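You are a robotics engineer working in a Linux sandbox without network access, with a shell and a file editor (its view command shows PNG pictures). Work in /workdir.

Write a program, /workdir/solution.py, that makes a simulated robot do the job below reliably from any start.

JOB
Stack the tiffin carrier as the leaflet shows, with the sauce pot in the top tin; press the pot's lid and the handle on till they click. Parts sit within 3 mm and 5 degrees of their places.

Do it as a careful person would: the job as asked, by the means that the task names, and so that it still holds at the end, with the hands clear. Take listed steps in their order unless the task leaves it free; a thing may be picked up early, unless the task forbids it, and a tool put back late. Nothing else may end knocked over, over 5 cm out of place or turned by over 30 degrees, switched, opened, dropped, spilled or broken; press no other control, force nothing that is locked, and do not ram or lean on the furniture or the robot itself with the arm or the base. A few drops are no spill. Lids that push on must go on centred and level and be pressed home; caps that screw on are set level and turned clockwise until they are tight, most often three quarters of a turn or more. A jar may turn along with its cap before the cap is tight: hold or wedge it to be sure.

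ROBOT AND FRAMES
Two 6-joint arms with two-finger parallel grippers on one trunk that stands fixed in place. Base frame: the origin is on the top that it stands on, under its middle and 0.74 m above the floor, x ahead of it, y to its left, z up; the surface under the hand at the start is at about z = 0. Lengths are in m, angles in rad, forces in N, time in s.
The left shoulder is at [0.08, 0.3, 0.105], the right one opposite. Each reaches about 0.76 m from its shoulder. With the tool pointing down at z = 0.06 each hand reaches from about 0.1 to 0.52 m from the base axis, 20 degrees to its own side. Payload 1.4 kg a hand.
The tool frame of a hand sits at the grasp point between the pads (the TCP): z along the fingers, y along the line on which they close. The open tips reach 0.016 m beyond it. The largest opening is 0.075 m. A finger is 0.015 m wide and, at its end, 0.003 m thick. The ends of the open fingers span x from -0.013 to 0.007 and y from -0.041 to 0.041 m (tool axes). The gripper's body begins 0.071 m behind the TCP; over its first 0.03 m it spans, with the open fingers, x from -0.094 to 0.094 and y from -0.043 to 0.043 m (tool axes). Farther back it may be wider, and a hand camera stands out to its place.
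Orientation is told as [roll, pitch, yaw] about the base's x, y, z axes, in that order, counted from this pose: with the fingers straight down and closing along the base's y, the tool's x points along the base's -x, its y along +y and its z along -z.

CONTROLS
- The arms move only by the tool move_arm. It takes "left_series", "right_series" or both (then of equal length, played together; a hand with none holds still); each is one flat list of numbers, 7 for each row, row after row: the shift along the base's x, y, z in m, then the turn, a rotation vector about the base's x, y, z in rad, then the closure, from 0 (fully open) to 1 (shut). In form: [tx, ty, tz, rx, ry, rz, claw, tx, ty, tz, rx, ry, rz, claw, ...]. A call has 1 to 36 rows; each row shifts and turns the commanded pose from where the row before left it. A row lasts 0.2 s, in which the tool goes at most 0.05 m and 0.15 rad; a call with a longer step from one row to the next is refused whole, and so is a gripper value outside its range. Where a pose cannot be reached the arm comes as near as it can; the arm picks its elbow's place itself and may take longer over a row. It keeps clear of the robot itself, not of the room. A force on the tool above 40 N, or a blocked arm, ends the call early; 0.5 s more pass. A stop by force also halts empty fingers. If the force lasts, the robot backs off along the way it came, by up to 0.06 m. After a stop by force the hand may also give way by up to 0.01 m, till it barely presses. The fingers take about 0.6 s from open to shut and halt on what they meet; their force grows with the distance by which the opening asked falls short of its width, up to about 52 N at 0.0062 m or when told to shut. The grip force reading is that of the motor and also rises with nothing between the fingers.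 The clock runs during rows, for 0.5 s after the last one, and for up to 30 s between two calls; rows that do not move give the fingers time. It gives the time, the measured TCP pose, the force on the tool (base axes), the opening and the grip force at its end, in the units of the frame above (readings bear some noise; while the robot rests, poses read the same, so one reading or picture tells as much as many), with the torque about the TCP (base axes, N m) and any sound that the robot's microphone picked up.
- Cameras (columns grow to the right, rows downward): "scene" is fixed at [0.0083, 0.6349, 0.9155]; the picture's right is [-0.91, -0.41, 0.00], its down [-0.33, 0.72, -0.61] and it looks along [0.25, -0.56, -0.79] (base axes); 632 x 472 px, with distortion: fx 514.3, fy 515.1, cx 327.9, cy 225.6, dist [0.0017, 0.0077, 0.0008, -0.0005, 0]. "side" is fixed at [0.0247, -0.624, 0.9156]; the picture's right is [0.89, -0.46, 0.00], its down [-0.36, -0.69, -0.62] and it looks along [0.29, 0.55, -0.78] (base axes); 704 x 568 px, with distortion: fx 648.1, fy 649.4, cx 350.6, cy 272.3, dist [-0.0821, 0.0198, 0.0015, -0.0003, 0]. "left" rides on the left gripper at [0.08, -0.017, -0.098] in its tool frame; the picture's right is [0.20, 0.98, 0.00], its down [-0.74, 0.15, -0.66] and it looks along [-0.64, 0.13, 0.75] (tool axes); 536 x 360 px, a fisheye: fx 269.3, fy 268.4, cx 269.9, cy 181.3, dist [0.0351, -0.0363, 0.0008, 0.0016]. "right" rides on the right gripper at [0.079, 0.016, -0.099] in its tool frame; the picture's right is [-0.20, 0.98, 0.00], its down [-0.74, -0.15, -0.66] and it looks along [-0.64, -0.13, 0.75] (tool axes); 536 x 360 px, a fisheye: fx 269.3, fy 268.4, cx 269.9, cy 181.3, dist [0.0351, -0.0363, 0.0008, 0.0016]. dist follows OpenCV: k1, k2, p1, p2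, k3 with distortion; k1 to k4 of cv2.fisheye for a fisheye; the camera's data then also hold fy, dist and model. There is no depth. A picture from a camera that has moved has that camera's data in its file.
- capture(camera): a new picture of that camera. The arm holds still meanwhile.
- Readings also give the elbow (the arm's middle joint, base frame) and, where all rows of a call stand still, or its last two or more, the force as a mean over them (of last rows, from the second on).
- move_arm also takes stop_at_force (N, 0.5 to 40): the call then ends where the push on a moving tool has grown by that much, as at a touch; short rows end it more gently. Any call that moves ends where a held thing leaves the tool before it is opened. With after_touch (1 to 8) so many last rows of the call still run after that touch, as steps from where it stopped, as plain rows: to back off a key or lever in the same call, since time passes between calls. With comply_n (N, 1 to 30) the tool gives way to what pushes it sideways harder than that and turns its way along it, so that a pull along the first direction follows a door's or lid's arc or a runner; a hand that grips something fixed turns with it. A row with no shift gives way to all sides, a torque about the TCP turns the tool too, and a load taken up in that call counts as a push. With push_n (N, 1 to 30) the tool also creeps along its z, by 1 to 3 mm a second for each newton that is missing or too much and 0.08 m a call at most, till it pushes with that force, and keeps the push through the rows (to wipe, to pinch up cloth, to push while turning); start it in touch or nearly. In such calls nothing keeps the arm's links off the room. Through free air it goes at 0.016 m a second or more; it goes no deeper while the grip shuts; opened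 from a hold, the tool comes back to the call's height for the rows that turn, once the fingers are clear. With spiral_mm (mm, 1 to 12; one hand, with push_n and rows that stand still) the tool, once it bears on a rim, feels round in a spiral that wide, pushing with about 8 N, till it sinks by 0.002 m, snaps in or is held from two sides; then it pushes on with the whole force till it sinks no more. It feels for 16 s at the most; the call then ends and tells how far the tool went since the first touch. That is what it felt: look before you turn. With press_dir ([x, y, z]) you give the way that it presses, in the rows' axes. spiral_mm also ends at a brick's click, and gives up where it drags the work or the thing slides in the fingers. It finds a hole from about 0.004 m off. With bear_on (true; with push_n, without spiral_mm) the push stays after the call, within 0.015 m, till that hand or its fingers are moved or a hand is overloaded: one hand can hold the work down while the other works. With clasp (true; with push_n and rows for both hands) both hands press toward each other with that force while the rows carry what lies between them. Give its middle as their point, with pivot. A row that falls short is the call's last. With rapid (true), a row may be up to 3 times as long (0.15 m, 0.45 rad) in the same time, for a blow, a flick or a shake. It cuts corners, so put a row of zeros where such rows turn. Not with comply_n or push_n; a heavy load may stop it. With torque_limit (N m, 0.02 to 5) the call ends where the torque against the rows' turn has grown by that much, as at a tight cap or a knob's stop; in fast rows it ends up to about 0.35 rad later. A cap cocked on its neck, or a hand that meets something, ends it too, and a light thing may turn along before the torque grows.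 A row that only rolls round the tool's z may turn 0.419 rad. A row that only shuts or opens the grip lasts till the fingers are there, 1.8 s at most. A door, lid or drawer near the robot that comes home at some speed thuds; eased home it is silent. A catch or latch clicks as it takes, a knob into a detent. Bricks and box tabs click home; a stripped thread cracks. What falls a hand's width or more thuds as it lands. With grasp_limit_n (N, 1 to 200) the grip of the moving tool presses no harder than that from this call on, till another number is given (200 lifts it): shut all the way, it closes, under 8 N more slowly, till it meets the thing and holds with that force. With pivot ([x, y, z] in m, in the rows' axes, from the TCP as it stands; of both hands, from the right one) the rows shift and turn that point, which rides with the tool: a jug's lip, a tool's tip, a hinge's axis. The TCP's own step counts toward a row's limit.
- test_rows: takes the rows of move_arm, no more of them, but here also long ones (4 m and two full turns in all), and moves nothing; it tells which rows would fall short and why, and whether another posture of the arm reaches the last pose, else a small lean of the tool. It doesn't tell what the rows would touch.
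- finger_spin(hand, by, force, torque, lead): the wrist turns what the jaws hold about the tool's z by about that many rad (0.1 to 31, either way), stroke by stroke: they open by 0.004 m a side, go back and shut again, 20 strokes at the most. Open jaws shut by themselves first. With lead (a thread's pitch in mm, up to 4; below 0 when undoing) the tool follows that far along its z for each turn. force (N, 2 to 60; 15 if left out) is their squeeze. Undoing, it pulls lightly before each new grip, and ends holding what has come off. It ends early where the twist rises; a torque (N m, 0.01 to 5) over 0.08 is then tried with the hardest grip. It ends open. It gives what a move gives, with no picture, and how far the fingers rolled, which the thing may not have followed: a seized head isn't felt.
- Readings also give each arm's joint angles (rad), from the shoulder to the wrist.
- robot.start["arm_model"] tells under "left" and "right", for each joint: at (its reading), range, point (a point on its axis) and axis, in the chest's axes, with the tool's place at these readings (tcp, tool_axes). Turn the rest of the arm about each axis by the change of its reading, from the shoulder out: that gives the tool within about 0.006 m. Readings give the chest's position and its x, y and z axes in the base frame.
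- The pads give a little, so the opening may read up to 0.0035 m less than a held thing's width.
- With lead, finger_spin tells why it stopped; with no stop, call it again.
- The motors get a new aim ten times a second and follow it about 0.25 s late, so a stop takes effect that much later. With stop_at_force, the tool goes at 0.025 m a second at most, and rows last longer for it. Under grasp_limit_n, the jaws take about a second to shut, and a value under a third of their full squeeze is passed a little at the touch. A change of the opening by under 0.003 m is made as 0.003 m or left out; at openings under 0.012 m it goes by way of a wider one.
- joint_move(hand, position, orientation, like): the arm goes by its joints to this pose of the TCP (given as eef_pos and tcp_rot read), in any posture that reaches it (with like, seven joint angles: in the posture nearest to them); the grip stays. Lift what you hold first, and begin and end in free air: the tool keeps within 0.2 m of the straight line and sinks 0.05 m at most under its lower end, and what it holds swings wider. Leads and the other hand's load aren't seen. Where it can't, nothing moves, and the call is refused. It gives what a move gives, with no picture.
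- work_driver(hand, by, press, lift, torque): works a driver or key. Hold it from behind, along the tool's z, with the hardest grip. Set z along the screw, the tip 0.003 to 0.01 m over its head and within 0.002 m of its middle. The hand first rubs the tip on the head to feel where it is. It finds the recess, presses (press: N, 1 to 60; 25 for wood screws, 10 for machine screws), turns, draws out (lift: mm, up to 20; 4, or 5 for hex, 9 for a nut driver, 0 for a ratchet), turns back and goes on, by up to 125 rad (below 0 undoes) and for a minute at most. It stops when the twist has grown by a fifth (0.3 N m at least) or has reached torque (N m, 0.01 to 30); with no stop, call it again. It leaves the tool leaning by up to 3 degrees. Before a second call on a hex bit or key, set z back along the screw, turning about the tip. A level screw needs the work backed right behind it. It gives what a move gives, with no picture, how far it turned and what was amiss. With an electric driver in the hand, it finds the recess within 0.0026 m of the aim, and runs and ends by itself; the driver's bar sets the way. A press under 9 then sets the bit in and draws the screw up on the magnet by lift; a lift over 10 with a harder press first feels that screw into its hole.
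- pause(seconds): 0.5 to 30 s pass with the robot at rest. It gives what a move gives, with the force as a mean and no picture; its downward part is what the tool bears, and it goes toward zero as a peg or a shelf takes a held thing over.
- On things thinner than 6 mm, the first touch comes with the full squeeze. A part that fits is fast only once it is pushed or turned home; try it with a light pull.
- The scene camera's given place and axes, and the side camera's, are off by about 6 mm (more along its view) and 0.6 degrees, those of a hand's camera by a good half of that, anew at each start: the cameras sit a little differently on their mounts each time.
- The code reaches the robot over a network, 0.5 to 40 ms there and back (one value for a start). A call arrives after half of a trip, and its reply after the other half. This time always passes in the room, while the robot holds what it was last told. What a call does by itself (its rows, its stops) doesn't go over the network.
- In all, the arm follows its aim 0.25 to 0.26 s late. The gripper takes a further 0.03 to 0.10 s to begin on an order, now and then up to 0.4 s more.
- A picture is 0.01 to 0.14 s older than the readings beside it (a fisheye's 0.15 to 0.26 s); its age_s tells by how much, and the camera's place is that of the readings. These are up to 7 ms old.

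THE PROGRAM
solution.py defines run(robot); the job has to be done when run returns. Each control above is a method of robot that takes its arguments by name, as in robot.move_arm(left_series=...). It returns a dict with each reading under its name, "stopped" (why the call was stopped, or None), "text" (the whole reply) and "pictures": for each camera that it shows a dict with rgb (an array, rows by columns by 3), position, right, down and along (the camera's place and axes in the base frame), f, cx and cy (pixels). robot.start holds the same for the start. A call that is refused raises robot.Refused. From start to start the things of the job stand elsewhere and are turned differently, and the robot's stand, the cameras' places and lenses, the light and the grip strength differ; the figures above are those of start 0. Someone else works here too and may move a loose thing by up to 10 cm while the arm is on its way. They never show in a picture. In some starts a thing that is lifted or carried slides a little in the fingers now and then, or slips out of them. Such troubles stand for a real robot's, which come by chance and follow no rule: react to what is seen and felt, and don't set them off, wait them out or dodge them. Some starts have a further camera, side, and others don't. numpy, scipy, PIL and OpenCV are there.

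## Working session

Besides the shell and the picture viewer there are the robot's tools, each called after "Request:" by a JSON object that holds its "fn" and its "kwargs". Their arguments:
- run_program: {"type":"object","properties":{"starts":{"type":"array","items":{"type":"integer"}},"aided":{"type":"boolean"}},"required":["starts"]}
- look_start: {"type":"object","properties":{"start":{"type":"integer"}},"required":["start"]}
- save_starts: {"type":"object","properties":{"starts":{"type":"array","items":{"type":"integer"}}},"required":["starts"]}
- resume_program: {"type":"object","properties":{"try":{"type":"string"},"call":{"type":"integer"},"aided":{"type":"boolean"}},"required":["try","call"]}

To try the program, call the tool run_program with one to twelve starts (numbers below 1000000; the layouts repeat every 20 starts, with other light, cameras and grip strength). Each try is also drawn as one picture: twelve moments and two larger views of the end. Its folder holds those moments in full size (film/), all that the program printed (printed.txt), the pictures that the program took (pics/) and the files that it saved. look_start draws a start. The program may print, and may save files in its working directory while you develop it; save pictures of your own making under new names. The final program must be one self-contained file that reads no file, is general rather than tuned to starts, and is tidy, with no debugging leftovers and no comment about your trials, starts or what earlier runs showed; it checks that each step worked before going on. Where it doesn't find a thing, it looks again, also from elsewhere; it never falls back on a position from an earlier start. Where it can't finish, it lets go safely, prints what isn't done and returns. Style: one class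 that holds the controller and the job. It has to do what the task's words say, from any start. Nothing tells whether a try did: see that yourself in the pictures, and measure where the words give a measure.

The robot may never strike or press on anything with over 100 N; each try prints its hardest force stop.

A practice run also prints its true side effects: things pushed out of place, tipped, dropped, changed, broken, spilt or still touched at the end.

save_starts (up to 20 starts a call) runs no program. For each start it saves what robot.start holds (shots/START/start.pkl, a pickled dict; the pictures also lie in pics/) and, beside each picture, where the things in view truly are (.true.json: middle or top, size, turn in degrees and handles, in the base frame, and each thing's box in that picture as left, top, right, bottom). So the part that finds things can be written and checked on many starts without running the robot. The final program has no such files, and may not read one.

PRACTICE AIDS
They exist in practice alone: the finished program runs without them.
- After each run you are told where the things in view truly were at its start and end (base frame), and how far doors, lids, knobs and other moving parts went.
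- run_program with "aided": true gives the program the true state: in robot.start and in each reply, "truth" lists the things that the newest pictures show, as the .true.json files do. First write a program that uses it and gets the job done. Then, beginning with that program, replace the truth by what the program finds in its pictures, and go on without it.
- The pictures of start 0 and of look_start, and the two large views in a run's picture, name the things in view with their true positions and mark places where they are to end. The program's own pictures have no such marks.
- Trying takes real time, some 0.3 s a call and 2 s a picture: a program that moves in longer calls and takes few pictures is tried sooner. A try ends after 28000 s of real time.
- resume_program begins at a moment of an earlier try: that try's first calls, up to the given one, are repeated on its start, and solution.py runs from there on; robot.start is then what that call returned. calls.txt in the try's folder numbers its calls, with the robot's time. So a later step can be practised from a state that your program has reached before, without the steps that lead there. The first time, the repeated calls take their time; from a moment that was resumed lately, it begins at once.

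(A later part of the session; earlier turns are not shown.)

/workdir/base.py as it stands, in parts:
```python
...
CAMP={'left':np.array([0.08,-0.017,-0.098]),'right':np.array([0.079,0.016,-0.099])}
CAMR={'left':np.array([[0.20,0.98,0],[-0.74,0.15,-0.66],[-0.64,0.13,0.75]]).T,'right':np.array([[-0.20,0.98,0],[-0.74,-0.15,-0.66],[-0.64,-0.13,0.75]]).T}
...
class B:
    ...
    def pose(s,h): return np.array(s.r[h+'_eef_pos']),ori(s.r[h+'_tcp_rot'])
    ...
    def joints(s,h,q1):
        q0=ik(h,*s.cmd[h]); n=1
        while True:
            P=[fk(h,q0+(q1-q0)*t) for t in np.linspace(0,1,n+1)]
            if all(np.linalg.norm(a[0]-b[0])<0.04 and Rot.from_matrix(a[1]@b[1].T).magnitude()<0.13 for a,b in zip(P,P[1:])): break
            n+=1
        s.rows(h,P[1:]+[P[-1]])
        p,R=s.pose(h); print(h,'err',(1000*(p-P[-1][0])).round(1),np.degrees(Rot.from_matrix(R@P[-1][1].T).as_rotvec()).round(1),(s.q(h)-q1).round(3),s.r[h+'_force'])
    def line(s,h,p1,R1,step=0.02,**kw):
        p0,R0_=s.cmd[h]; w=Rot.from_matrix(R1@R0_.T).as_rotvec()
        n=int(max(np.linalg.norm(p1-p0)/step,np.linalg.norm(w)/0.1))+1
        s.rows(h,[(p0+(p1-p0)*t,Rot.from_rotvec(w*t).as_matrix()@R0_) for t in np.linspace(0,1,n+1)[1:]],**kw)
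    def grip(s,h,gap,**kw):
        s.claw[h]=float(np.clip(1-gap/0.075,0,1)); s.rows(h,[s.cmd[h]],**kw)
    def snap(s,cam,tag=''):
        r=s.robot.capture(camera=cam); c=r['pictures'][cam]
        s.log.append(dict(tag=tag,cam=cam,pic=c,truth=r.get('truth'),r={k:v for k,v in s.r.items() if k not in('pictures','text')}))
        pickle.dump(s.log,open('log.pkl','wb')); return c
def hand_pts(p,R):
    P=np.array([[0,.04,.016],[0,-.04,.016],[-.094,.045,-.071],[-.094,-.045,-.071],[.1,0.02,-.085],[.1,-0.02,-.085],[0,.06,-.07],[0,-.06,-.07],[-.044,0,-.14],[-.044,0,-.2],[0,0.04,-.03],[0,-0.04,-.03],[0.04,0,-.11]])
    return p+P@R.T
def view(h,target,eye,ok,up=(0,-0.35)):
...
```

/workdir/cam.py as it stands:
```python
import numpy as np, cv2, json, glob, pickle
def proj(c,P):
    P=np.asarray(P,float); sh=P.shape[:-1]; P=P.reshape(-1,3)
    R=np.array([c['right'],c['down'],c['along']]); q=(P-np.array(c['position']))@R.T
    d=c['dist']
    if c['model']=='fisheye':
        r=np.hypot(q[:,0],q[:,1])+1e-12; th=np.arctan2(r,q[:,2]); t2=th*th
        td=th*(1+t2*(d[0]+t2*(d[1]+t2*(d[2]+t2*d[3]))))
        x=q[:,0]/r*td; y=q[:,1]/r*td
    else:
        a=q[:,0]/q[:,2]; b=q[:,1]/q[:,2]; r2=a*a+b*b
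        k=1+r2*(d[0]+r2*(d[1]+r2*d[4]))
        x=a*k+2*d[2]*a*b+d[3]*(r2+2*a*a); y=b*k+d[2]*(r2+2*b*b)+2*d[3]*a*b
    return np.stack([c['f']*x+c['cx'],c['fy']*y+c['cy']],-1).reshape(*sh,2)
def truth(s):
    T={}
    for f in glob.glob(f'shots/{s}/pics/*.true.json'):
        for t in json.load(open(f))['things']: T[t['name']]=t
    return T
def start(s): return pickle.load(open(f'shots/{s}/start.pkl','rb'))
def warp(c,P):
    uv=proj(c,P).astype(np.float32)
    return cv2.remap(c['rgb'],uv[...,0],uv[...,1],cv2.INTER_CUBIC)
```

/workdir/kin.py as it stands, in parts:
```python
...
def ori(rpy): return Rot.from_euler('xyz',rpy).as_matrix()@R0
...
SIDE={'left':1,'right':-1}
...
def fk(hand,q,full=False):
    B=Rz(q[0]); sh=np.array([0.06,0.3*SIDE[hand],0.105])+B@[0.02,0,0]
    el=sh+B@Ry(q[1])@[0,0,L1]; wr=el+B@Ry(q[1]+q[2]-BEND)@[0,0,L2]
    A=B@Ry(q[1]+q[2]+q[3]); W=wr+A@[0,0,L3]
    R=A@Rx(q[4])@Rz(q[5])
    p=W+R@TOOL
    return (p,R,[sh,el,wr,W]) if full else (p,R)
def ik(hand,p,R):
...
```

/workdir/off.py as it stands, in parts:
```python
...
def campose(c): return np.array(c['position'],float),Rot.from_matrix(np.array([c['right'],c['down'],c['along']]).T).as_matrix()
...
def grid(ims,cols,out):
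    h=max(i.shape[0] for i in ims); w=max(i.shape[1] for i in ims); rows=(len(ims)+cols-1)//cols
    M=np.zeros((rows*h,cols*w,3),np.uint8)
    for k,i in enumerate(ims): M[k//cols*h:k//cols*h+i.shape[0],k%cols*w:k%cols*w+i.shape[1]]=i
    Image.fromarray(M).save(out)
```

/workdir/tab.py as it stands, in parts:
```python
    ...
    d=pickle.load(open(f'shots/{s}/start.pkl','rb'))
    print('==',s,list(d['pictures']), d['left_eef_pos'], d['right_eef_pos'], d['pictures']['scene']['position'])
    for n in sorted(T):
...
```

View /workdir/v/a.png

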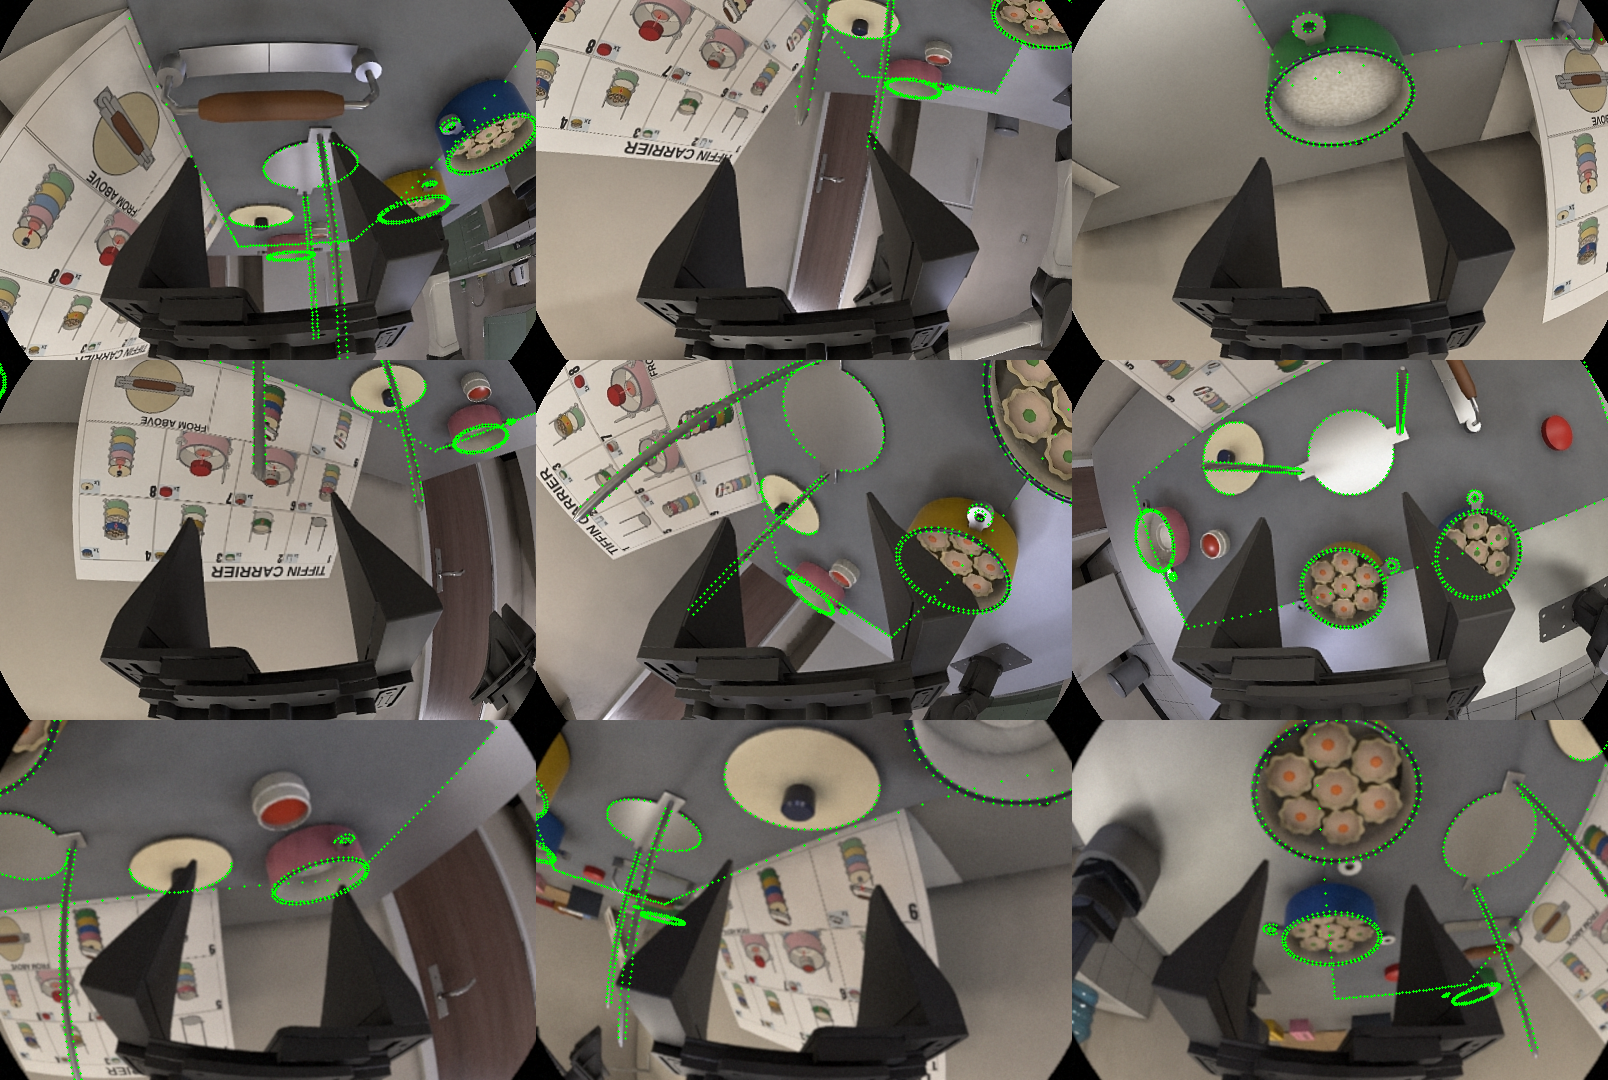

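```bash
cd /workdir; cat > e2.py <<'E'
def run(robot):
    b=B(robot)
    HOME={h:np.array([0,0.0,1.1,1.3,0,0.]) for h in SIDE}
    for h in SIDE: b.joints(h,HOME[h])
    b.joints('left',np.array([0,-0.1,1.1,0.57,0,0.]))
    for g in (0.075,0.04,0.02,0.0):
        b.grip('left',g); b.grip('right',g); b.snap('left','gap'); b.snap('right','gap')
    b.grip('right',0.075)
    p,R=b.pose('left'); t=p+R@[-0.044,0,-0.09]
    q=view('right',t,t+[0,-0.27,0],lambda P:True,up=(0,-0.4)); b.joints('right',q)
    for g in (0.075,0.0):
        b.grip('left',g)
        for roll in (0,1.57,-1.57):
            b.joints('left',np.array([0,-0.1,1.1,0.57,0,roll])); b.snap('right','hand')
E
cat kin.py base.py e2.py > solution.py
```

```text
(no output)
```

Request:
{"fn": "run_program", "kwargs": {"starts": [2]}}

```text
start 2: the program ran to its end; ended at 45 s after 35 calls; force stops 0; side effects: none; picture: runs/005_start2/film.png
truly, at the start (base frame, m): green tiffin tin middle [0.534, -0.379, 0.031], turned -179.0 degrees; yellow tiffin tin middle [0.244, 0.064, 0.031], turned 98.0 degrees; blue tiffin tin middle [0.234, -0.11, 0.031], turned 167.0 degrees; pink tiffin tin middle [0.409, 0.354, 0.031], turned 2.0 degrees; white sauce pot middle [0.36, 0.244, 0.022], turned -32.0 degrees; cream tiffin cover middle [0.47, 0.165, 0.022], turned -90.0 degrees; red pot lid middle [0.345, -0.286, 0.016], turned -118.0 degrees; tiffin handle middle [0.453, -0.16, 0.037], turned 0.0 degrees; tiffin frame middle [0.405, 0.0, 0.113], turned -90.0 degrees; grey drying board middle [0.385, 0.0, 0.004], turned -90.0 degrees; label feeder middle [0.321, -0.65, 0.038], turned -90.0 degrees; delivery label middle [0.295, -0.65, 0.075], turned -90.0 degrees; tiffin carrier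 leaflet middle [0.637, 0.0, 0.133], turned -90.0 degrees
truly, at the end (base frame, m): green tiffin tin middle [0.534, -0.379, 0.031], turned -179.0 degrees; yellow tiffin tin middle [0.244, 0.064, 0.031], turned 98.0 degrees; blue tiffin tin middle [0.234, -0.11, 0.031], turned 167.0 degrees; pink tiffin tin middle [0.409, 0.354, 0.031], turned 2.0 degrees; white sauce pot middle [0.36, 0.244, 0.022], turned -32.0 degrees; cream tiffin cover middle [0.47, 0.165, 0.022], turned -90.0 degrees; red pot lid middle [0.345, -0.286, 0.016], turned -118.0 degrees; tiffin handle middle [0.453, -0.16, 0.037], turned 0.0 degrees
left err [ 1.3 -1.3 -1. ] [ 0.1  0.1 -0. ] [-0.005  0.003  0.    -0.001 -0.005 -0.003] [-0.9, -1.4, -0.4]
right err [-0.8  0.5 -2.9] [ 0.2  0.4 -0.2] [ 0.    -0.003  0.014 -0.003  0.     0.007] [0.2, 0.2, -0.1]
left err [ 0.9  0.1 -4. ] [-0.1  0.7 -0. ] [ 0.002  0.001  0.005  0.006  0.002 -0.002] [-0.2, 0.3, -1.1]
right err [-0.6 -1.9  3.4] [ 0.2  0.2 -0.2] [ 0.     0.012 -0.036  0.022  0.004  0.004] [0.2, -0.9, -1.0]
left err [-1.3  0.5  0.1] [-0.   0.  -0.1] [ 0.003 -0.005  0.005  0.001  0.005 -0.002] [-0.4, 0.5, -0.1]
left err [ 0.4 -0.8 -0.7] [-0.1 -0.1 -0.2] [-0.002 -0.003  0.008 -0.006  0.002 -0.001] [-0.3, 0.5, -0.3]
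left err [  5.5  -3.8 -25.6] [ 3.6  4.2 -1.3] [-0.002  0.007  0.024  0.043  0.019  0.064] [-1.6, -0.1, -5.1]
left err [-0.2 -0.1 -0. ] [-0.6  0.  -0.2] [ 0.003  0.001 -0.002  0.002  0.005 -0.01 ] [0.4, 0.1, 0.6]
left err [2.  0.4 0.3] [-0.2 -0.1 -0. ] [-0.     0.007 -0.006 -0.003 -0.    -0.003] [-0.8, 0.7, 0.7]
left err [  8.3   2.  -16.2] [1.3 2.7 0.7] [-0.     0.014  0.01   0.022 -0.014  0.024] [0.3, -0.2, 0.6]
```

```bash
cd /workdir; cat runs/005_start2/calls.txt | tail -14 | tr '\n' ';'; cat > t.py <<'E'
from off import *
from cam import warp
L=pickle.load(open('runs/005_start2/log.pkl','rb'))
ims=[]
for l in L[8:]:
    c=l['pic']; p=np.array(l['r']['left_eef_pos']); R=ori(l['r']['left_tcp_rot'])
    k=0 if abs(R[2,0])>0.7 else 1
    a,z=np.meshgrid(np.arange(-130,130,.5),np.arange(40,-260,-.5))
    P=np.zeros(a.shape+(3,)); P[...,k]=a/1000; P[...,2]=z/1000
    if k==1: P[...,0]=-0.03
    im=warp(c,p+P@R.T); im=(255*(im/255.)**0.55).astype(np.uint8)
    for v in range(-120,130,20):
        cv2.line(im,((v+130)*2,0),((v+130)*2,599),(255,0,0) if v==0 else (0,200,0),1); cv2.putText(im,'xy'[k]+str(v),((v+130)*2-15,12),0,.33,(0,0,255))
    for v in range(20,-260,-20):
        cv2.line(im,(0,(40-v)*2),(519,(40-v)*2),(255,0,0) if v==0 else (0,200,0),1); cv2.putText(im,str(v),(0,(40-v)*2-2),0,.35,(0,0,255))
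    ims.append(im)
grid(ims,3,'v/a.png')
E
python3 t.py
```

```text
22 20.9 s move_arm;23 21.8 s move_arm;24 21.8 s capture;25 25.2 s move_arm;26 25.2 s capture;27 30.9 s move_arm;28 30.9 s capture;29 32.1 s move_arm;30 35.4 s move_arm;31 35.4 s capture;32 38.8 s move_arm;33 38.8 s capture;34 44.5 s move_arm;35 44.5 s capture;
```

View /workdir/v/a.png

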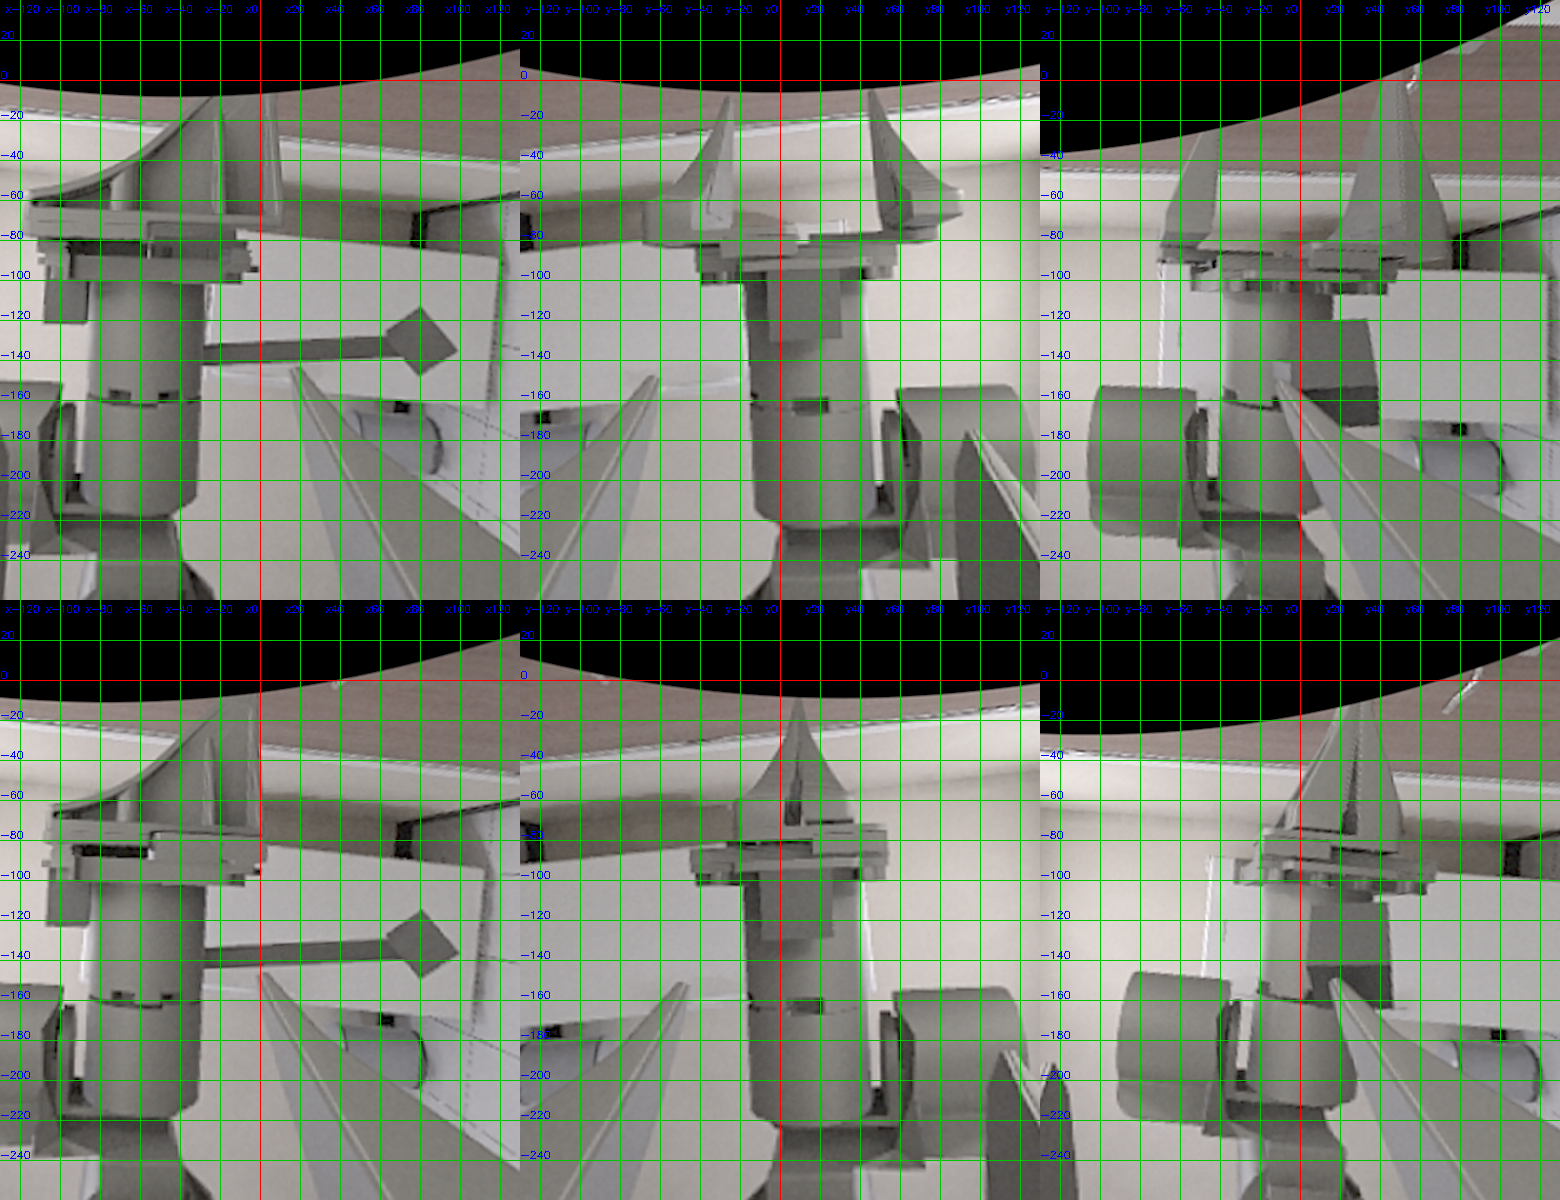

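```bash
cd /workdir; cat > e3.py <<'E'
def run(robot):
    b=B(robot); T={t['name']:np.array(t['centre']) for t in robot.start['truth']}
    F=T['tiffin frame']; Lf=T['tiffin carrier leaflet']
    def ok(P):
        if P[:,2].min()<0.1: return False
        for sy in (1,-1):
            if ((np.hypot(P[:,0]-F[0],P[:,1]-F[1]-sy*.068)<0.05)&(P[:,2]<0.255)).any(): return False
        if ((abs(P[:,1]-Lf[1])<0.25)&(P[:,0]>Lf[0]-0.13+P[:,2]*0.5)&(P[:,2]<0.31)).any(): return False
        return True
    HOME={h:np.array([0.5*SIDE[h],0.0,1.1,1.3,0,0.]) for h in SIDE}
    for h in SIDE: b.joints(h,HOME[h])
    rng=np.random.default_rng(1)
    for h in SIDE:
        n=0; q0=HOME[h]
        while n<26:
            q=rng.uniform([-1.3,-0.6,0.5,-0.3,-1,-1.9],[1.3,1.2,2.3,1.45,1,1.9]); p,R=fk(h,q)
            if p[2]>0.36 or p[1]*SIDE[h]<-0.15: continue
            eye=p+R@CAMP[h]; C=R@CAMR[h]; cnt=0
            for k,v in T.items():
                if 'tin' in k or 'frame' in k or 'cover' in k:
                    d=C.T@(v*[1,1,0]+[0,0,0.03]-eye)
                    if np.linalg.norm(d)<0.42 and d[2]>0 and abs(d[0]/d[2])<0.9 and -0.55<d[1]/d[2]<0.0: cnt+=1
            if cnt<3: continue
            if not all(ok(hand_pts(*fk(h,q0+(q-q0)*t))) for t in np.linspace(0,1,30)): continue
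            b.joints(h,q); b.r=robot.pause(seconds=0.6); b.snap(h); q0=q; n+=1
        mid=HOME[h].copy(); mid[0]=q0[0]; b.joints(h,mid); b.joints(h,HOME[h])
    b.snap('scene'); b.snap('side')
E
cat kin.py base.py e3.py > solution.py
```

```text
(no output)
```

Request:
{"fn": "run_program", "kwargs": {"starts": [15,8], "aided": true}}

```text
start 15: the program ran to its end; ended at 229 s after 164 calls; force stops 0; side effects: none; picture: runs/006_start15/film.png
truly, at the start (base frame, m): green tiffin tin middle [0.453, -0.316, 0.031], turned 83.0 degrees; yellow tiffin tin middle [0.236, 0.198, 0.031], turned -113.0 degrees; blue tiffin tin middle [0.235, -0.118, 0.031], turned -50.0 degrees; pink tiffin tin middle [0.519, 0.347, 0.031], turned 147.0 degrees; white sauce pot middle [0.339, 0.386, 0.022], turned 47.0 degrees; cream tiffin cover middle [0.439, 0.167, 0.022], turned -16.0 degrees; red pot lid middle [0.315, -0.339, 0.016], turned 90.0 degrees; tiffin handle middle [0.453, -0.16, 0.037], turned 0.0 degrees; tiffin frame middle [0.405, 0.0, 0.113], turned -90.0 degrees; grey drying board middle [0.385, 0.0, 0.004], turned -90.0 degrees; label feeder middle [0.321, -0.65, 0.038], turned -90.0 degrees; delivery label middle [0.295, -0.65, 0.075], turned -90.0 degrees; tiffin carrier leaflet middle [0.637, 0.0, 0.133], turned -90.0 degrees
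truly, at the end (base frame, m): green tiffin tin middle [0.453, -0.316, 0.031], turned 83.0 degrees; yellow tiffin tin middle [0.236, 0.198, 0.031], turned -113.0 degrees; blue tiffin tin middle [0.235, -0.118, 0.031], turned -50.0 degrees; pink tiffin tin middle [0.519, 0.347, 0.031], turned 147.0 degrees; white sauce pot middle [0.339, 0.386, 0.022], turned 47.0 degrees; cream tiffin cover middle [0.439, 0.167, 0.022], turned -16.0 degrees; red pot lid middle [0.315, -0.339, 0.016], turned 90.0 degrees; tiffin handle middle [0.453, -0.16, 0.037], turned 0.0 degrees; delivery label middle [0.295, -0.65, 0.075], turned -90.0 degrees; label feeder middle [0.321, -0.65, 0.038], turned -90.0 degrees; prawn dumpling pack middle [0.125, -0.665, 0.02], turned -87.0 degrees
0.5 -0.8] [ 0.   0.2 -0.2] [ 0.001  0.003 -0.003  0.002 -0.003  0.007] [-0.1, -1.6, -0.6]
right err [ 0.4 -2.2  0.1] [-0.4 -0.   0.3] [-0.003 -0.    -0.001  0.009  0.    -0.01 ] [-0.7, 0.0, -0.4]
right err [-1.4 -0.8 -1.4] [-0.4  0.6 -0. ] [-0.001  0.004  0.001  0.007 -0.005  0.002] [-0.5, 0.3, 0.5]
right err [-0.1  0.8 -1.9] [-0.2 -0.3  0.4] [ 0.008 -0.001  0.009 -0.011  0.007 -0.001] [0.9, -0.1, 0.1]
right err [ 1.6 -1.7 -0.8] [0.1 0.  0.1] [-0.005 -0.009  0.016 -0.011 -0.002 -0.007] [0.2, -0.6, -0.1]
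right err [ 1.   1.3 -0.9] [-0.   0.5  0.3] [-0.004  0.006 -0.004 -0.003 -0.008 -0.011] [-0.1, 0.8, -0.2]
right err [ 1.   0.8 -0.4] [0.1 0.  0.1] [-0.002  0.003 -0.003 -0.004 -0.001 -0.004] [-0.3, -0.7, 0.1]
right err [ 0.5 -1.7 -1.2] [-0.2  0.1  0. ] [-0.004 -0.002  0.007 -0.002 -0.005 -0.007] [0.8, 1.1, -0.2]
right err [ 0.8 -1.9  0.2] [ 0.   0.  -0.2] [-0.006 -0.003  0.001  0.001  0.    -0.003] [-0.7, -0.7, -0.5]
right err [ 2.3 -0.9  0.9] [ 0.1  0.4 -0. ] [-0.014  0.011 -0.009  0.004 -0.01  -0.013] [0.4, 0.4, -0.4]
right err [ 1.5 -0.7  2. ] [ 0.  -0.1 -0.2] [-0.005 -0.001 -0.006  0.007  0.001 -0.001] [0.9, 0.4, 0.6]
right err [ 0.3 -1.2  0.3] [-0.4  0.1  0.1] [-0.004  0.004 -0.007  0.01  -0.002 -0.007] [0.4, 0.8, -0.3]
right err [-1.3 -1.6 -0.2] [-0.3  0.3 -0.2] [ 0.001 -0.003 -0.     0.011  0.001  0.005] [0.0, 0.1, -0.6]
right err [-1.4 -1.4  0.5] [-0.1 -0.3  0.5] [ 0.005 -0.009  0.01  -0.002  0.005 -0.005] [-1.0, -0.9, -0.4]
right err [ 0.4 -3.   1.8] [ 0.   0.2 -0. ] [-0.004 -0.012  0.011 -0.002 -0.004 -0.004] [0.6, 0.5, -0.4]
right err [ 0.1  1.7 -0.9] [-0.   0.1 -0.2] [ 0.004  0.006  0.001 -0.005  0.002  0.008] [0.3, -0.1, 0.3]
right err [-1.6  0.9  0.7] [ 0.1 -0.1 -0.3] [ 0.008 -0.003  0.002 -0.003  0.009  0.007] [-0.7, 0.0, 0.0]
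right err [-0.9  0.3 -0. ] [0.2 0.1 0.4] [ 0.001 -0.001  0.003 -0.001 -0.003 -0.004] [0.0, 0.4, 1.0]
right err [ 0.7 -0.3 -0.7] [-0.3  0.  -0.2] [ 0.     0.003 -0.004  0.004  0.004 -0.   ] [0.1, -0.3, 0.9]
right err [-1.4  0.2 -3.3] [-0.5  0.2 -0.2] [ 0.005 -0.     0.011 -0.009  0.007  0.008] [0.1, -0.2, 0.5]
right err [ 0.2 -1.7  0.2] [0.1 0.2 0. ] [-0.006 -0.007  0.006 -0.001 -0.006 -0.003] [0.2, 0.0, -0.2]
right err [0.6 1.6 0.6] [-0.2 -0.3  0.1] [ 0.009  0.002 -0.004 -0.003  0.007  0.006] [0.2, -0.1, -0.6]
right err [-2.  -0.2 -1.3] [-0.   0.3  0.1] [ 0.    -0.005  0.008  0.002  0.     0.002] [-0.5, -0.6, -0.3]
right err [ 1.5 -0.4 -1.7] [-0.1  0.2  0.4] [ 0.001  0.002  0.007 -0.007 -0.002 -0.007] [0.2, -0.4, -0.5]

start 8: the program ran to its end; ended at 241 s after 164 calls; force stops 0; side effects: none; picture: runs/006_start8/film.png
truly, at the start (base frame, m): green tiffin tin middle [0.452, -0.335, 0.031], turned 88.0 degrees; yellow tiffin tin middle [0.205, 0.19, 0.031], turned 97.0 degrees; blue tiffin tin middle [0.219, -0.094, 0.031], turned 81.0 degrees; pink tiffin tin middle [0.439, 0.459, 0.031], turned -119.0 degrees; white sauce pot middle [0.263, 0.428, 0.022], turned -141.0 degrees; cream tiffin cover middle [0.42, 0.215, 0.022], turned -90.0 degrees; red pot lid middle [0.281, -0.341, 0.016], turned -54.0 degrees; tiffin handle middle [0.395, -0.161, 0.019], turned -80.0 degrees; tiffin frame middle [0.355, 0.05, 0.113], turned -90.0 degrees; grey drying board middle [0.335, 0.05, 0.004], turned -90.0 degrees; tiffin carrier leaflet middle [0.587, 0.05, 0.133], turned -90.0 degrees; label feeder middle [0.271, -0.6, 0.038], turned -90.0 degrees; delivery label middle [0.245, -0.6, 0.075], turned -90.0 degrees
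truly, at the end (base frame, m): green tiffin tin middle [0.452, -0.335, 0.031], turned 88.0 degrees; yellow tiffin tin middle [0.205, 0.19, 0.031], turned 97.0 degrees; blue tiffin tin middle [0.219, -0.094, 0.031], turned 81.0 degrees; pink tiffin tin middle [0.439, 0.459, 0.031], turned -119.0 degrees; white sauce pot middle [0.263, 0.428, 0.022], turned -141.0 degrees; cream tiffin cover middle [0.42, 0.215, 0.022], turned -90.0 degrees; red pot lid middle [0.281, -0.341, 0.016], turned -54.0 degrees; tiffin handle middle [0.395, -0.161, 0.019], turned -80.0 degrees; delivery label middle [0.245, -0.6, 0.075], turned -90.0 degrees; label feeder middle [0.271, -0.6, 0.038], turned -90.0 degrees; prawn dumpling pack middle [0.075, -0.615, 0.02], turned -87.0 degrees
 [-0.1  0.6 -1.1] [ 0.3  0.1 -0.1] [-0.001 -0.001  0.006 -0.007 -0.003  0.004] [0.4, -0.6, -1.4]
right err [0.2 0.1 0.1] [ 0.1  0.2 -0.2] [-0.003 -0.002  0.002 -0.002 -0.001  0.003] [0.6, 0.5, -0.6]
right err [-0.5 -0.8  0.4] [0.4 0.  0.2] [-0.    -0.011  0.013 -0.009 -0.004 -0.002] [-0.7, -0.8, -0.6]
right err [-0.1  0.4 -1.8] [-0.1 -0.2  0.2] [ 0.002 -0.001  0.007 -0.007  0.003 -0.003] [0.4, 1.1, 1.1]
right err [ 0.5 -0.5 -0.4] [-0.   0.3 -0.3] [-0.004  0.002  0.002  0.001 -0.001  0.003] [0.5, -0.4, -0.7]
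right err [-1.5 -1.3  0.8] [ 0.  -0.5  0.3] [ 0.004 -0.009  0.005 -0.001  0.007 -0.003] [0.7, -0.1, -0.4]
right err [ 0.  -0.2 -0.3] [-0.2  0.4 -0.1] [-0.002  0.004 -0.007  0.01  -0.002  0.004] [0.6, 0.7, 0.2]
right err [-0.2 -0.6  0.3] [0.3 0.4 0.3] [-0.004 -0.004  0.005 -0.004 -0.009 -0.006] [0.4, -0.3, 0.2]
right err [ 0.5  0.4 -0.7] [ 0.   0.  -0.2] [-0.     0.001  0.    -0.003  0.001  0.004] [0.1, 0.4, 1.0]
right err [-2.  -1.7 -0.2] [ 0.2 -0.   0.4] [ 0.002 -0.012  0.014 -0.006 -0.002 -0.003] [-0.4, -1.1, -0.4]
right err [-0.6  0.   0.5] [ 0.3  0.1 -0.1] [-0.002 -0.003 -0.001  0.002 -0.005  0.001] [-0.2, 0.3, 0.7]
right err [-0.8 -1.4 -0.9] [ 0.1 -0.1 -0.2] [-0.006 -0.006  0.007 -0.003 -0.002 -0.003] [0.5, 0.0, 0.6]
right err [-0.6 -1.8 -0.1] [ 0.1 -0.2 -0. ] [ 0.001 -0.009  0.009 -0.002  0.004  0.001] [-0.4, 0.7, 0.2]
right err [-0.6 -1.5 -0.1] [ 0.1  0.3 -0.2] [-0.001 -0.006  0.006 -0.001 -0.005  0.002] [-0.1, 0.1, 0.3]
right err [-0.3  0.  -1.7] [-0.5 -0.   0.5] [ 0.002  0.003  0.003 -0.002  0.002 -0.009] [0.4, 0.0, -0.5]
right err [-0.6 -1.2  1.8] [ 0.6  0.1 -0.2] [-0.002 -0.015  0.015 -0.01  -0.005  0.003] [-0.6, 0.0, 0.0]
right err [-0.1 -0.2  1. ] [ 0.4 -0.1 -0.1] [ 0.    -0.011  0.014 -0.011 -0.001  0.001] [0.1, 0.5, -0.4]
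right err [-0.6 -0.6 -1.7] [-0.1  0.6 -0.1] [-0.002  0.     0.001  0.002 -0.008  0.001] [-0.6, 0.0, 0.9]
right err [-0.4 -1.3 -1.1] [-0.3 -0.2 -0.1] [ 0.003 -0.001  0.005  0.003  0.007  0.003] [-0.6, -1.4, -0.4]
right err [-1.2  0.7 -0.3] [0.3 0.2 0. ] [ 0.004 -0.001  0.001 -0.002 -0.003  0.005] [0.0, 0.6, 0.2]
right err [-1.2 -0.2  1.7] [ 0.2 -0.2 -0.3] [ 0.006 -0.007  0.002 -0.     0.008  0.006] [0.8, -0.6, 0.2]
right err [-1.5 -1.5  0.6] [0.  0.3 0.4] [-0.    -0.01   0.007  0.001 -0.006 -0.004] [0.4, -0.3, -0.6]
right err [ 0.6  0.8 -1. ] [-0.1 -0.  -0.1] [-0.     0.002  0.003 -0.003  0.003  0.   ] [0.1, 0.2, 0.1]
right err [-1.2  0.8 -0.1] [-0.2  0.   0.2] [ 0.001 -0.009  0.012 -0.005  0.002 -0.003] [-0.7, 0.3, 0.3]
```

```bash
cd /workdir; export OMP_NUM_THREADS=1 OPENBLAS_NUM_THREADS=1; (python3 cal.py runs/006_start15 > v/c15.txt &  python3 cal.py runs/006_start8 > v/c8.txt; wait)
cat > em.py <<'E'
from cal import *
import sys
def T4(p,R): T=np.eye(4); T[:3,:3]=R; T[:3,3]=p; return T
def ex(x): return T4(x[:3],Rot.from_rotvec(x[3:6]).as_matrix())
def lg(T): return np.r_[T[:3,3],Rot.from_matrix(T[:3,:3]).as_rotvec()]
def grav(h,q):
    def U(q):
        p,R,(sh,el,wr,W)=fk(h,q,True); return 9.8*(1.2*(sh+el)[2]/2+0.9*(el+wr)[2]/2+0.5*W[2]+0.7*(p+R@[-.044,0,-.1])[2])
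    return np.array([(U(q+1e-4*e)-U(q))/1e-4 for e in np.eye(6)])
for run in sys.argv[1:]:
  L=pickle.load(open(run+'/log.pkl','rb')); C=pickle.load(open(run+'/cams.pkl','rb'))
  for h in SIDE:
    D=[]; qp=None
    for l,c in zip(L,C):
        if l['cam']!=h: continue
        Tt=T4(np.array(l['r'][h+'_eef_pos']),ori(l['r'][h+'_tcp_rot'])); q=ik(h,Tt[:3,3],Tt[:3,:3]); M=np.linalg.inv(Tt)@T4(*campose(l['pic']))
        D.append((q,Tt,M,T4(*campose(c))@np.linalg.inv(M),np.zeros(6) if qp is None else np.sign(q-qp),grav(h,q))); qp=q
    for name,use in (('tool',''),('joint','j'),('joint+flex','jf'),('j+f+dir','jfd'),('j+f+gravsign','jfg'),('jfdg','jfdg'),('jfdg+base','jfdgb')):
        def f(x):
            r=[]
            for q,Tt,M,Tr,sg,g in D:
                dq=('j' in use)*x[6:12]+('f' in use)*x[12:18]*g+('d' in use)*x[18:24]*sg+('g' in use)*x[24:30]*np.tanh(g/0.05)
                P=ex(x[30:36]*('b' in use))@T4(*fk(h,q+dq))@ex(x[:6]); r.append(lg(np.linalg.inv(P)@Tr)*[1e3,1e3,1e3,172,172,172])
            return np.r_[np.ravel(r),x*5]
        r=least_squares(f,np.zeros(36),loss='soft_l1'); e=r.fun[:-36].reshape(-1,6)/[1,1,1,3,3,3]; x=r.x
        print(run[-8:],h,'%-14s'%name,(1.48*np.median(abs(e),0)).round(2))
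        if use in('j','jfdg'): print('      tool',(x[:3]*1e3).round(1),np.degrees(x[3:6]).round(1),'dq',np.degrees(x[6:12]).round(1),*([] if use=='j' else [np.degrees(x[k:k+6]).round(2) for k in (12,18,24)]))
E
python3 em.py runs/006_start15 runs/006_start8
```

```text
_start15 left tool           [4.19 8.06 2.01 3.04 1.58 1.97]
_start15 left joint          [2.1  3.89 1.5  0.24 0.42 0.17]
      tool [-4.7  5.1 16.1] [-0.3 -0.   1. ] dq [ 0.8  1.4 -2.5  4.4 -0.1  1. ]
_start15 left joint+flex     [2.06 3.03 2.03 0.21 0.25 0.17]
_start15 left j+f+dir        [2.03 2.49 1.27 0.37 0.29 0.22]
_start15 left j+f+gravsign   [1.75 3.21 1.97 0.22 0.26 0.17]
_start15 left jfdg           [1.86 2.47 1.22 0.29 0.32 0.22]
      tool [-4.4  5.1 14.1] [-0.4  0.   1. ] dq [ 0.8  0.9 -1.5  4.  -0.   1. ] [-0.    0.08 -0.17  0.06  0.76  0.  ] [-0.12  0.04  0.13 -0.1  -0.12 -0.12] [-0.   -0.87  1.48 -0.05  0.19  0.  ]
_start15 left jfdg+base      [0.6  0.64 0.4  0.14 0.14 0.11]
_start15 right tool           [4.67 4.12 1.44 1.56 0.89 0.8 ]
_start15 right joint          [1.01 1.78 0.93 0.34 0.2  0.14]
      tool [-2.   3.5  3.4] [-0.5 -0.3 -0.5] dq [-0.8  1.1 -0.4  1.9  0.5 -0.5]
_start15 right joint+flex     [1.07 1.19 0.68 0.31 0.17 0.15]
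_start15 right j+f+dir        [0.79 1.15 0.65 0.31 0.19 0.12]
_start15 right j+f+gravsign   [1.07 1.29 0.59 0.36 0.2  0.14]
_start15 right jfdg           [0.75 1.15 0.64 0.31 0.19 0.12]
      tool [-2.4  3.1  3.9] [-0.4 -0.3 -0.5] dq [-0.8  0.5 -2.4  0.9  0.5 -0.5] [-0.   -0.02 -0.94  0.04 -1.04  0.  ] [-0.11 -0.08 -0.05 -0.01  0.03 -0.02] [-0.   -0.49  2.38 -1.15  0.1  -0.  ]
_start15 right jfdg+base      [0.21 0.51 0.27 0.16 0.11 0.08]
6_start8 left tool           [1.59 3.18 1.77 1.25 0.52 0.5 ]
6_start8 left joint          [1.08 1.11 1.77 0.13 0.38 0.18]
      tool [-0.1 -2.8 -1. ] [-0.2 -0.4 -1.6] dq [-0.7 -1.1  2.  -2.5 -0.2 -1.6]
6_start8 left joint+flex     [1.18 1.42 1.24 0.21 0.28 0.16]
6_start8 left j+f+dir        [1.05 1.26 1.08 0.19 0.3  0.14]
6_start8 left j+f+gravsign   [1.03 1.16 1.15 0.19 0.25 0.17]
6_start8 left jfdg           [0.95 1.2  1.1  0.18 0.28 0.12]
      tool [-0.4 -2.3 -1. ] [-0.2 -0.5 -1.7] dq [-0.8 -0.8  1.3 -2.8 -0.3 -1.7] [-0.   -0.21  0.14 -0.1   1.04 -0.  ] [-0.03 -0.06 -0.    0.06  0.   -0.04] [ 0.    0.8  -1.33 -0.27 -0.23  0.  ]
6_start8 left jfdg+base      [0.47 0.39 0.25 0.1  0.07 0.12]
6_start8 right tool           [6.15 3.38 1.84 0.9  1.45 0.7 ]
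6_start8 right joint          [1.07 1.59 0.77 0.2  0.19 0.13]
      tool [-5.   1.5  1.5] [-0.2  0.2  0.2] dq [-0.4  1.   0.1  1.6  2.2  0.2]
6_start8 right joint+flex     [1.42 1.68 0.55 0.24 0.16 0.14]
6_start8 right j+f+dir        [1.2  1.05 0.6  0.24 0.17 0.08]
6_start8 right j+f+gravsign   [1.37 1.5  0.54 0.19 0.21 0.14]
6_start8 right jfdg           [0.99 0.94 0.59 0.21 0.23 0.09]
      tool [-5.3  1.7  1.8] [-0.2  0.1  0.2] dq [-0.4  0.5 -1.   1.3  2.1  0.2] [ 0.   -0.02 -0.45 -0.27  2.34 -0.  ] [-0.13 -0.03 -0.02  0.03  0.02 -0.03] [ 0.   -0.48  1.02 -0.37 -0.33  0.  ]
6_start8 right jfdg+base      [0.3  0.39 0.16 0.1  0.09 0.09]
```

```bash
cd /workdir; export OMP_NUM_THREADS=1; python3 - <<'E'
s=open('em.py').read()
s=s.replace("(('tool',''),('joint','j'),('joint+flex','jf'),('j+f+dir','jfd'),('j+f+gravsign','jfg'),('jfdg','jfdg'),('jfdg+base','jfdgb'))","[(u,u) for u in ('jt','jb','jtd','jtf','jtdf','jbdf')]")
s=s.replace("ex(x[30:36]*('b' in use))","ex(x[30:36]*np.repeat(['b' in use or 't' in use,'b' in use],3))")
s=s.replace("if use in('j','jfdg'):","if use in('jtdf','jbdf'):").replace("for k in (12,18,24)]))","for k in (12,18)]),'base',(x[30:33]*1e3).round(1),np.degrees(x[33:]).round(1))")
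open('em.py','w').write(s)
E
python3 em.py runs/006_start15 > v/o1 & python3 em.py runs/006_start8 > v/o2; wait; cat v/o1 v/o2 | sed 's/  */ /g'
```

```text
_start15 left jt [0.71 0.69 0.84 0.2 0.35 0.17]
_start15 left jb [0.6 0.79 0.55 0.1 0.11 0.18]
_start15 left jtd [0.67 0.43 0.67 0.2 0.32 0.19]
_start15 left jtf [0.74 0.74 0.69 0.23 0.23 0.15]
_start15 left jtdf [0.68 0.61 0.64 0.24 0.2 0.2 ]
 tool [-3.9 4.1 2.7] [-0.4 0. 0.8] dq [ 0.3 -0.1 0.8 3.8 -0.1 0.8] [-0. -0.05 0.3 0.04 1.58 0. ] [-0.09 -0.04 0.07 -0.04 -0.06 -0.04] base [11.7 -1.6 -7.2] [0. 0. 0.]
_start15 left jbdf [0.58 0.6 0.4 0.15 0.14 0.11]
 tool [-4. 4.1 4.3] [-0.2 0. 0.7] dq [ 0.3 0.3 -0.2 3.7 0.1 0.7] [ 0. -0.04 -0.01 -0.2 -0.67 0. ] [-0.11 0. 0.02 -0.03 -0.02 -0.05] base [15. -1.5 -6.4] [-0. -0.9 0. ]
_start15 right jt [0.54 0.79 0.91 0.16 0.21 0.12]
_start15 right jb [0.43 0.65 0.45 0.11 0.09 0.13]
_start15 right jtd [0.59 0.91 0.83 0.15 0.16 0.13]
_start15 right jtf [0.6 0.69 0.8 0.15 0.14 0.13]
_start15 right jtdf [0.54 0.68 0.6 0.16 0.16 0.13]
 tool [-1.8 3.9 2.7] [-0.2 -0.4 -0.1] dq [ 0.1 -0. -3.3 2.5 0.6 -0.1] [-0. -0.08 -0.71 0.08 -0.73 -0. ] [-0.12 -0.06 -0.02 -0.01 0. 0.01] base [ 7.3 0. -1.9] [0. 0. 0.]
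_start15 right jbdf [0.27 0.58 0.25 0.16 0.11 0.07]
 tool [-1.9 3.9 2.2] [-0.3 -0.3 -0. ] dq [-0.1 0.1 -1.2 2.3 0.1 0. ] [ 0. -0.04 -0.28 -0.18 -0.82 0. ] [-0.11 -0.03 -0.02 0. -0.01 -0.02] base [ 9.6 -1.9 -4.6] [-0.4 -0.6 0.1]
6_start8 left jt [0.89 0.57 0.73 0.13 0.23 0.21]
6_start8 left jb [0.34 0.57 0.33 0.13 0.09 0.15]
6_start8 left jtd [0.66 0.62 0.64 0.11 0.25 0.18]
6_start8 left jtf [1.06 0.55 0.55 0.12 0.21 0.19]
6_start8 left jtdf [0.64 0.45 0.6 0.1 0.23 0.15]
 tool [-1.3 -0.8 4.4] [-0. -0.4 -1.4] dq [-0.1 -0.2 -2.1 -1.2 -0.2 -1.4] [ 0. -0.08 -0.41 0.15 0.43 0. ] [-0.11 -0.09 -0. -0. -0.06 -0.07] base [-8.1 0.5 -2.9] [0. 0. 0.]
6_start8 left jbdf [0.46 0.4 0.29 0.12 0.09 0.12]
 tool [-1.6 -1. 5.3] [ 0.2 -0.3 -1.5] dq [-0.1 0. -0.3 -1.5 0.1 -1.5] [ 0. -0.04 -0.11 -0.24 -0.95 0. ] [-0.11 0. -0.02 0.01 -0.02 -0.03] base [-4.9 1.7 -2.9] [ 0.2 -0.8 -0. ]
6_start8 right jt [0.73 0.61 0.62 0.12 0.14 0.17]
6_start8 right jb [0.42 0.62 0.48 0.07 0.12 0.17]
6_start8 right jtd [0.65 0.58 0.67 0.1 0.16 0.14]
6_start8 right jtf [0.86 0.64 0.35 0.16 0.13 0.17]
6_start8 right jtdf [0.54 0.42 0.22 0.17 0.14 0.15]
 tool [-4.8 2.8 0.6] [-0. 0.1 0.6] dq [ 0.5 0.3 -2.3 2.9 2.3 0.6] [-0. -0.07 -0.38 0.01 -0.36 0. ] [-0.11 -0.03 0.01 0.01 -0.01 -0.03] base [ 6.8 -0. -5.2] [0. 0. 0.]
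6_start8 right jbdf [0.32 0.35 0.14 0.09 0.09 0.09]
 tool [-5.1 2.6 1.3] [-0. 0.1 0.7] dq [ 0.1 0.7 -1.7 2.9 1.6 0.7] [ 0. -0.05 -0.26 -0.23 -0.88 -0. ] [-0.1 -0.02 0.01 0.01 -0.01 -0.03] base [ 9. -0.9 -5.9] [ 0. -0.9 0.2]
```

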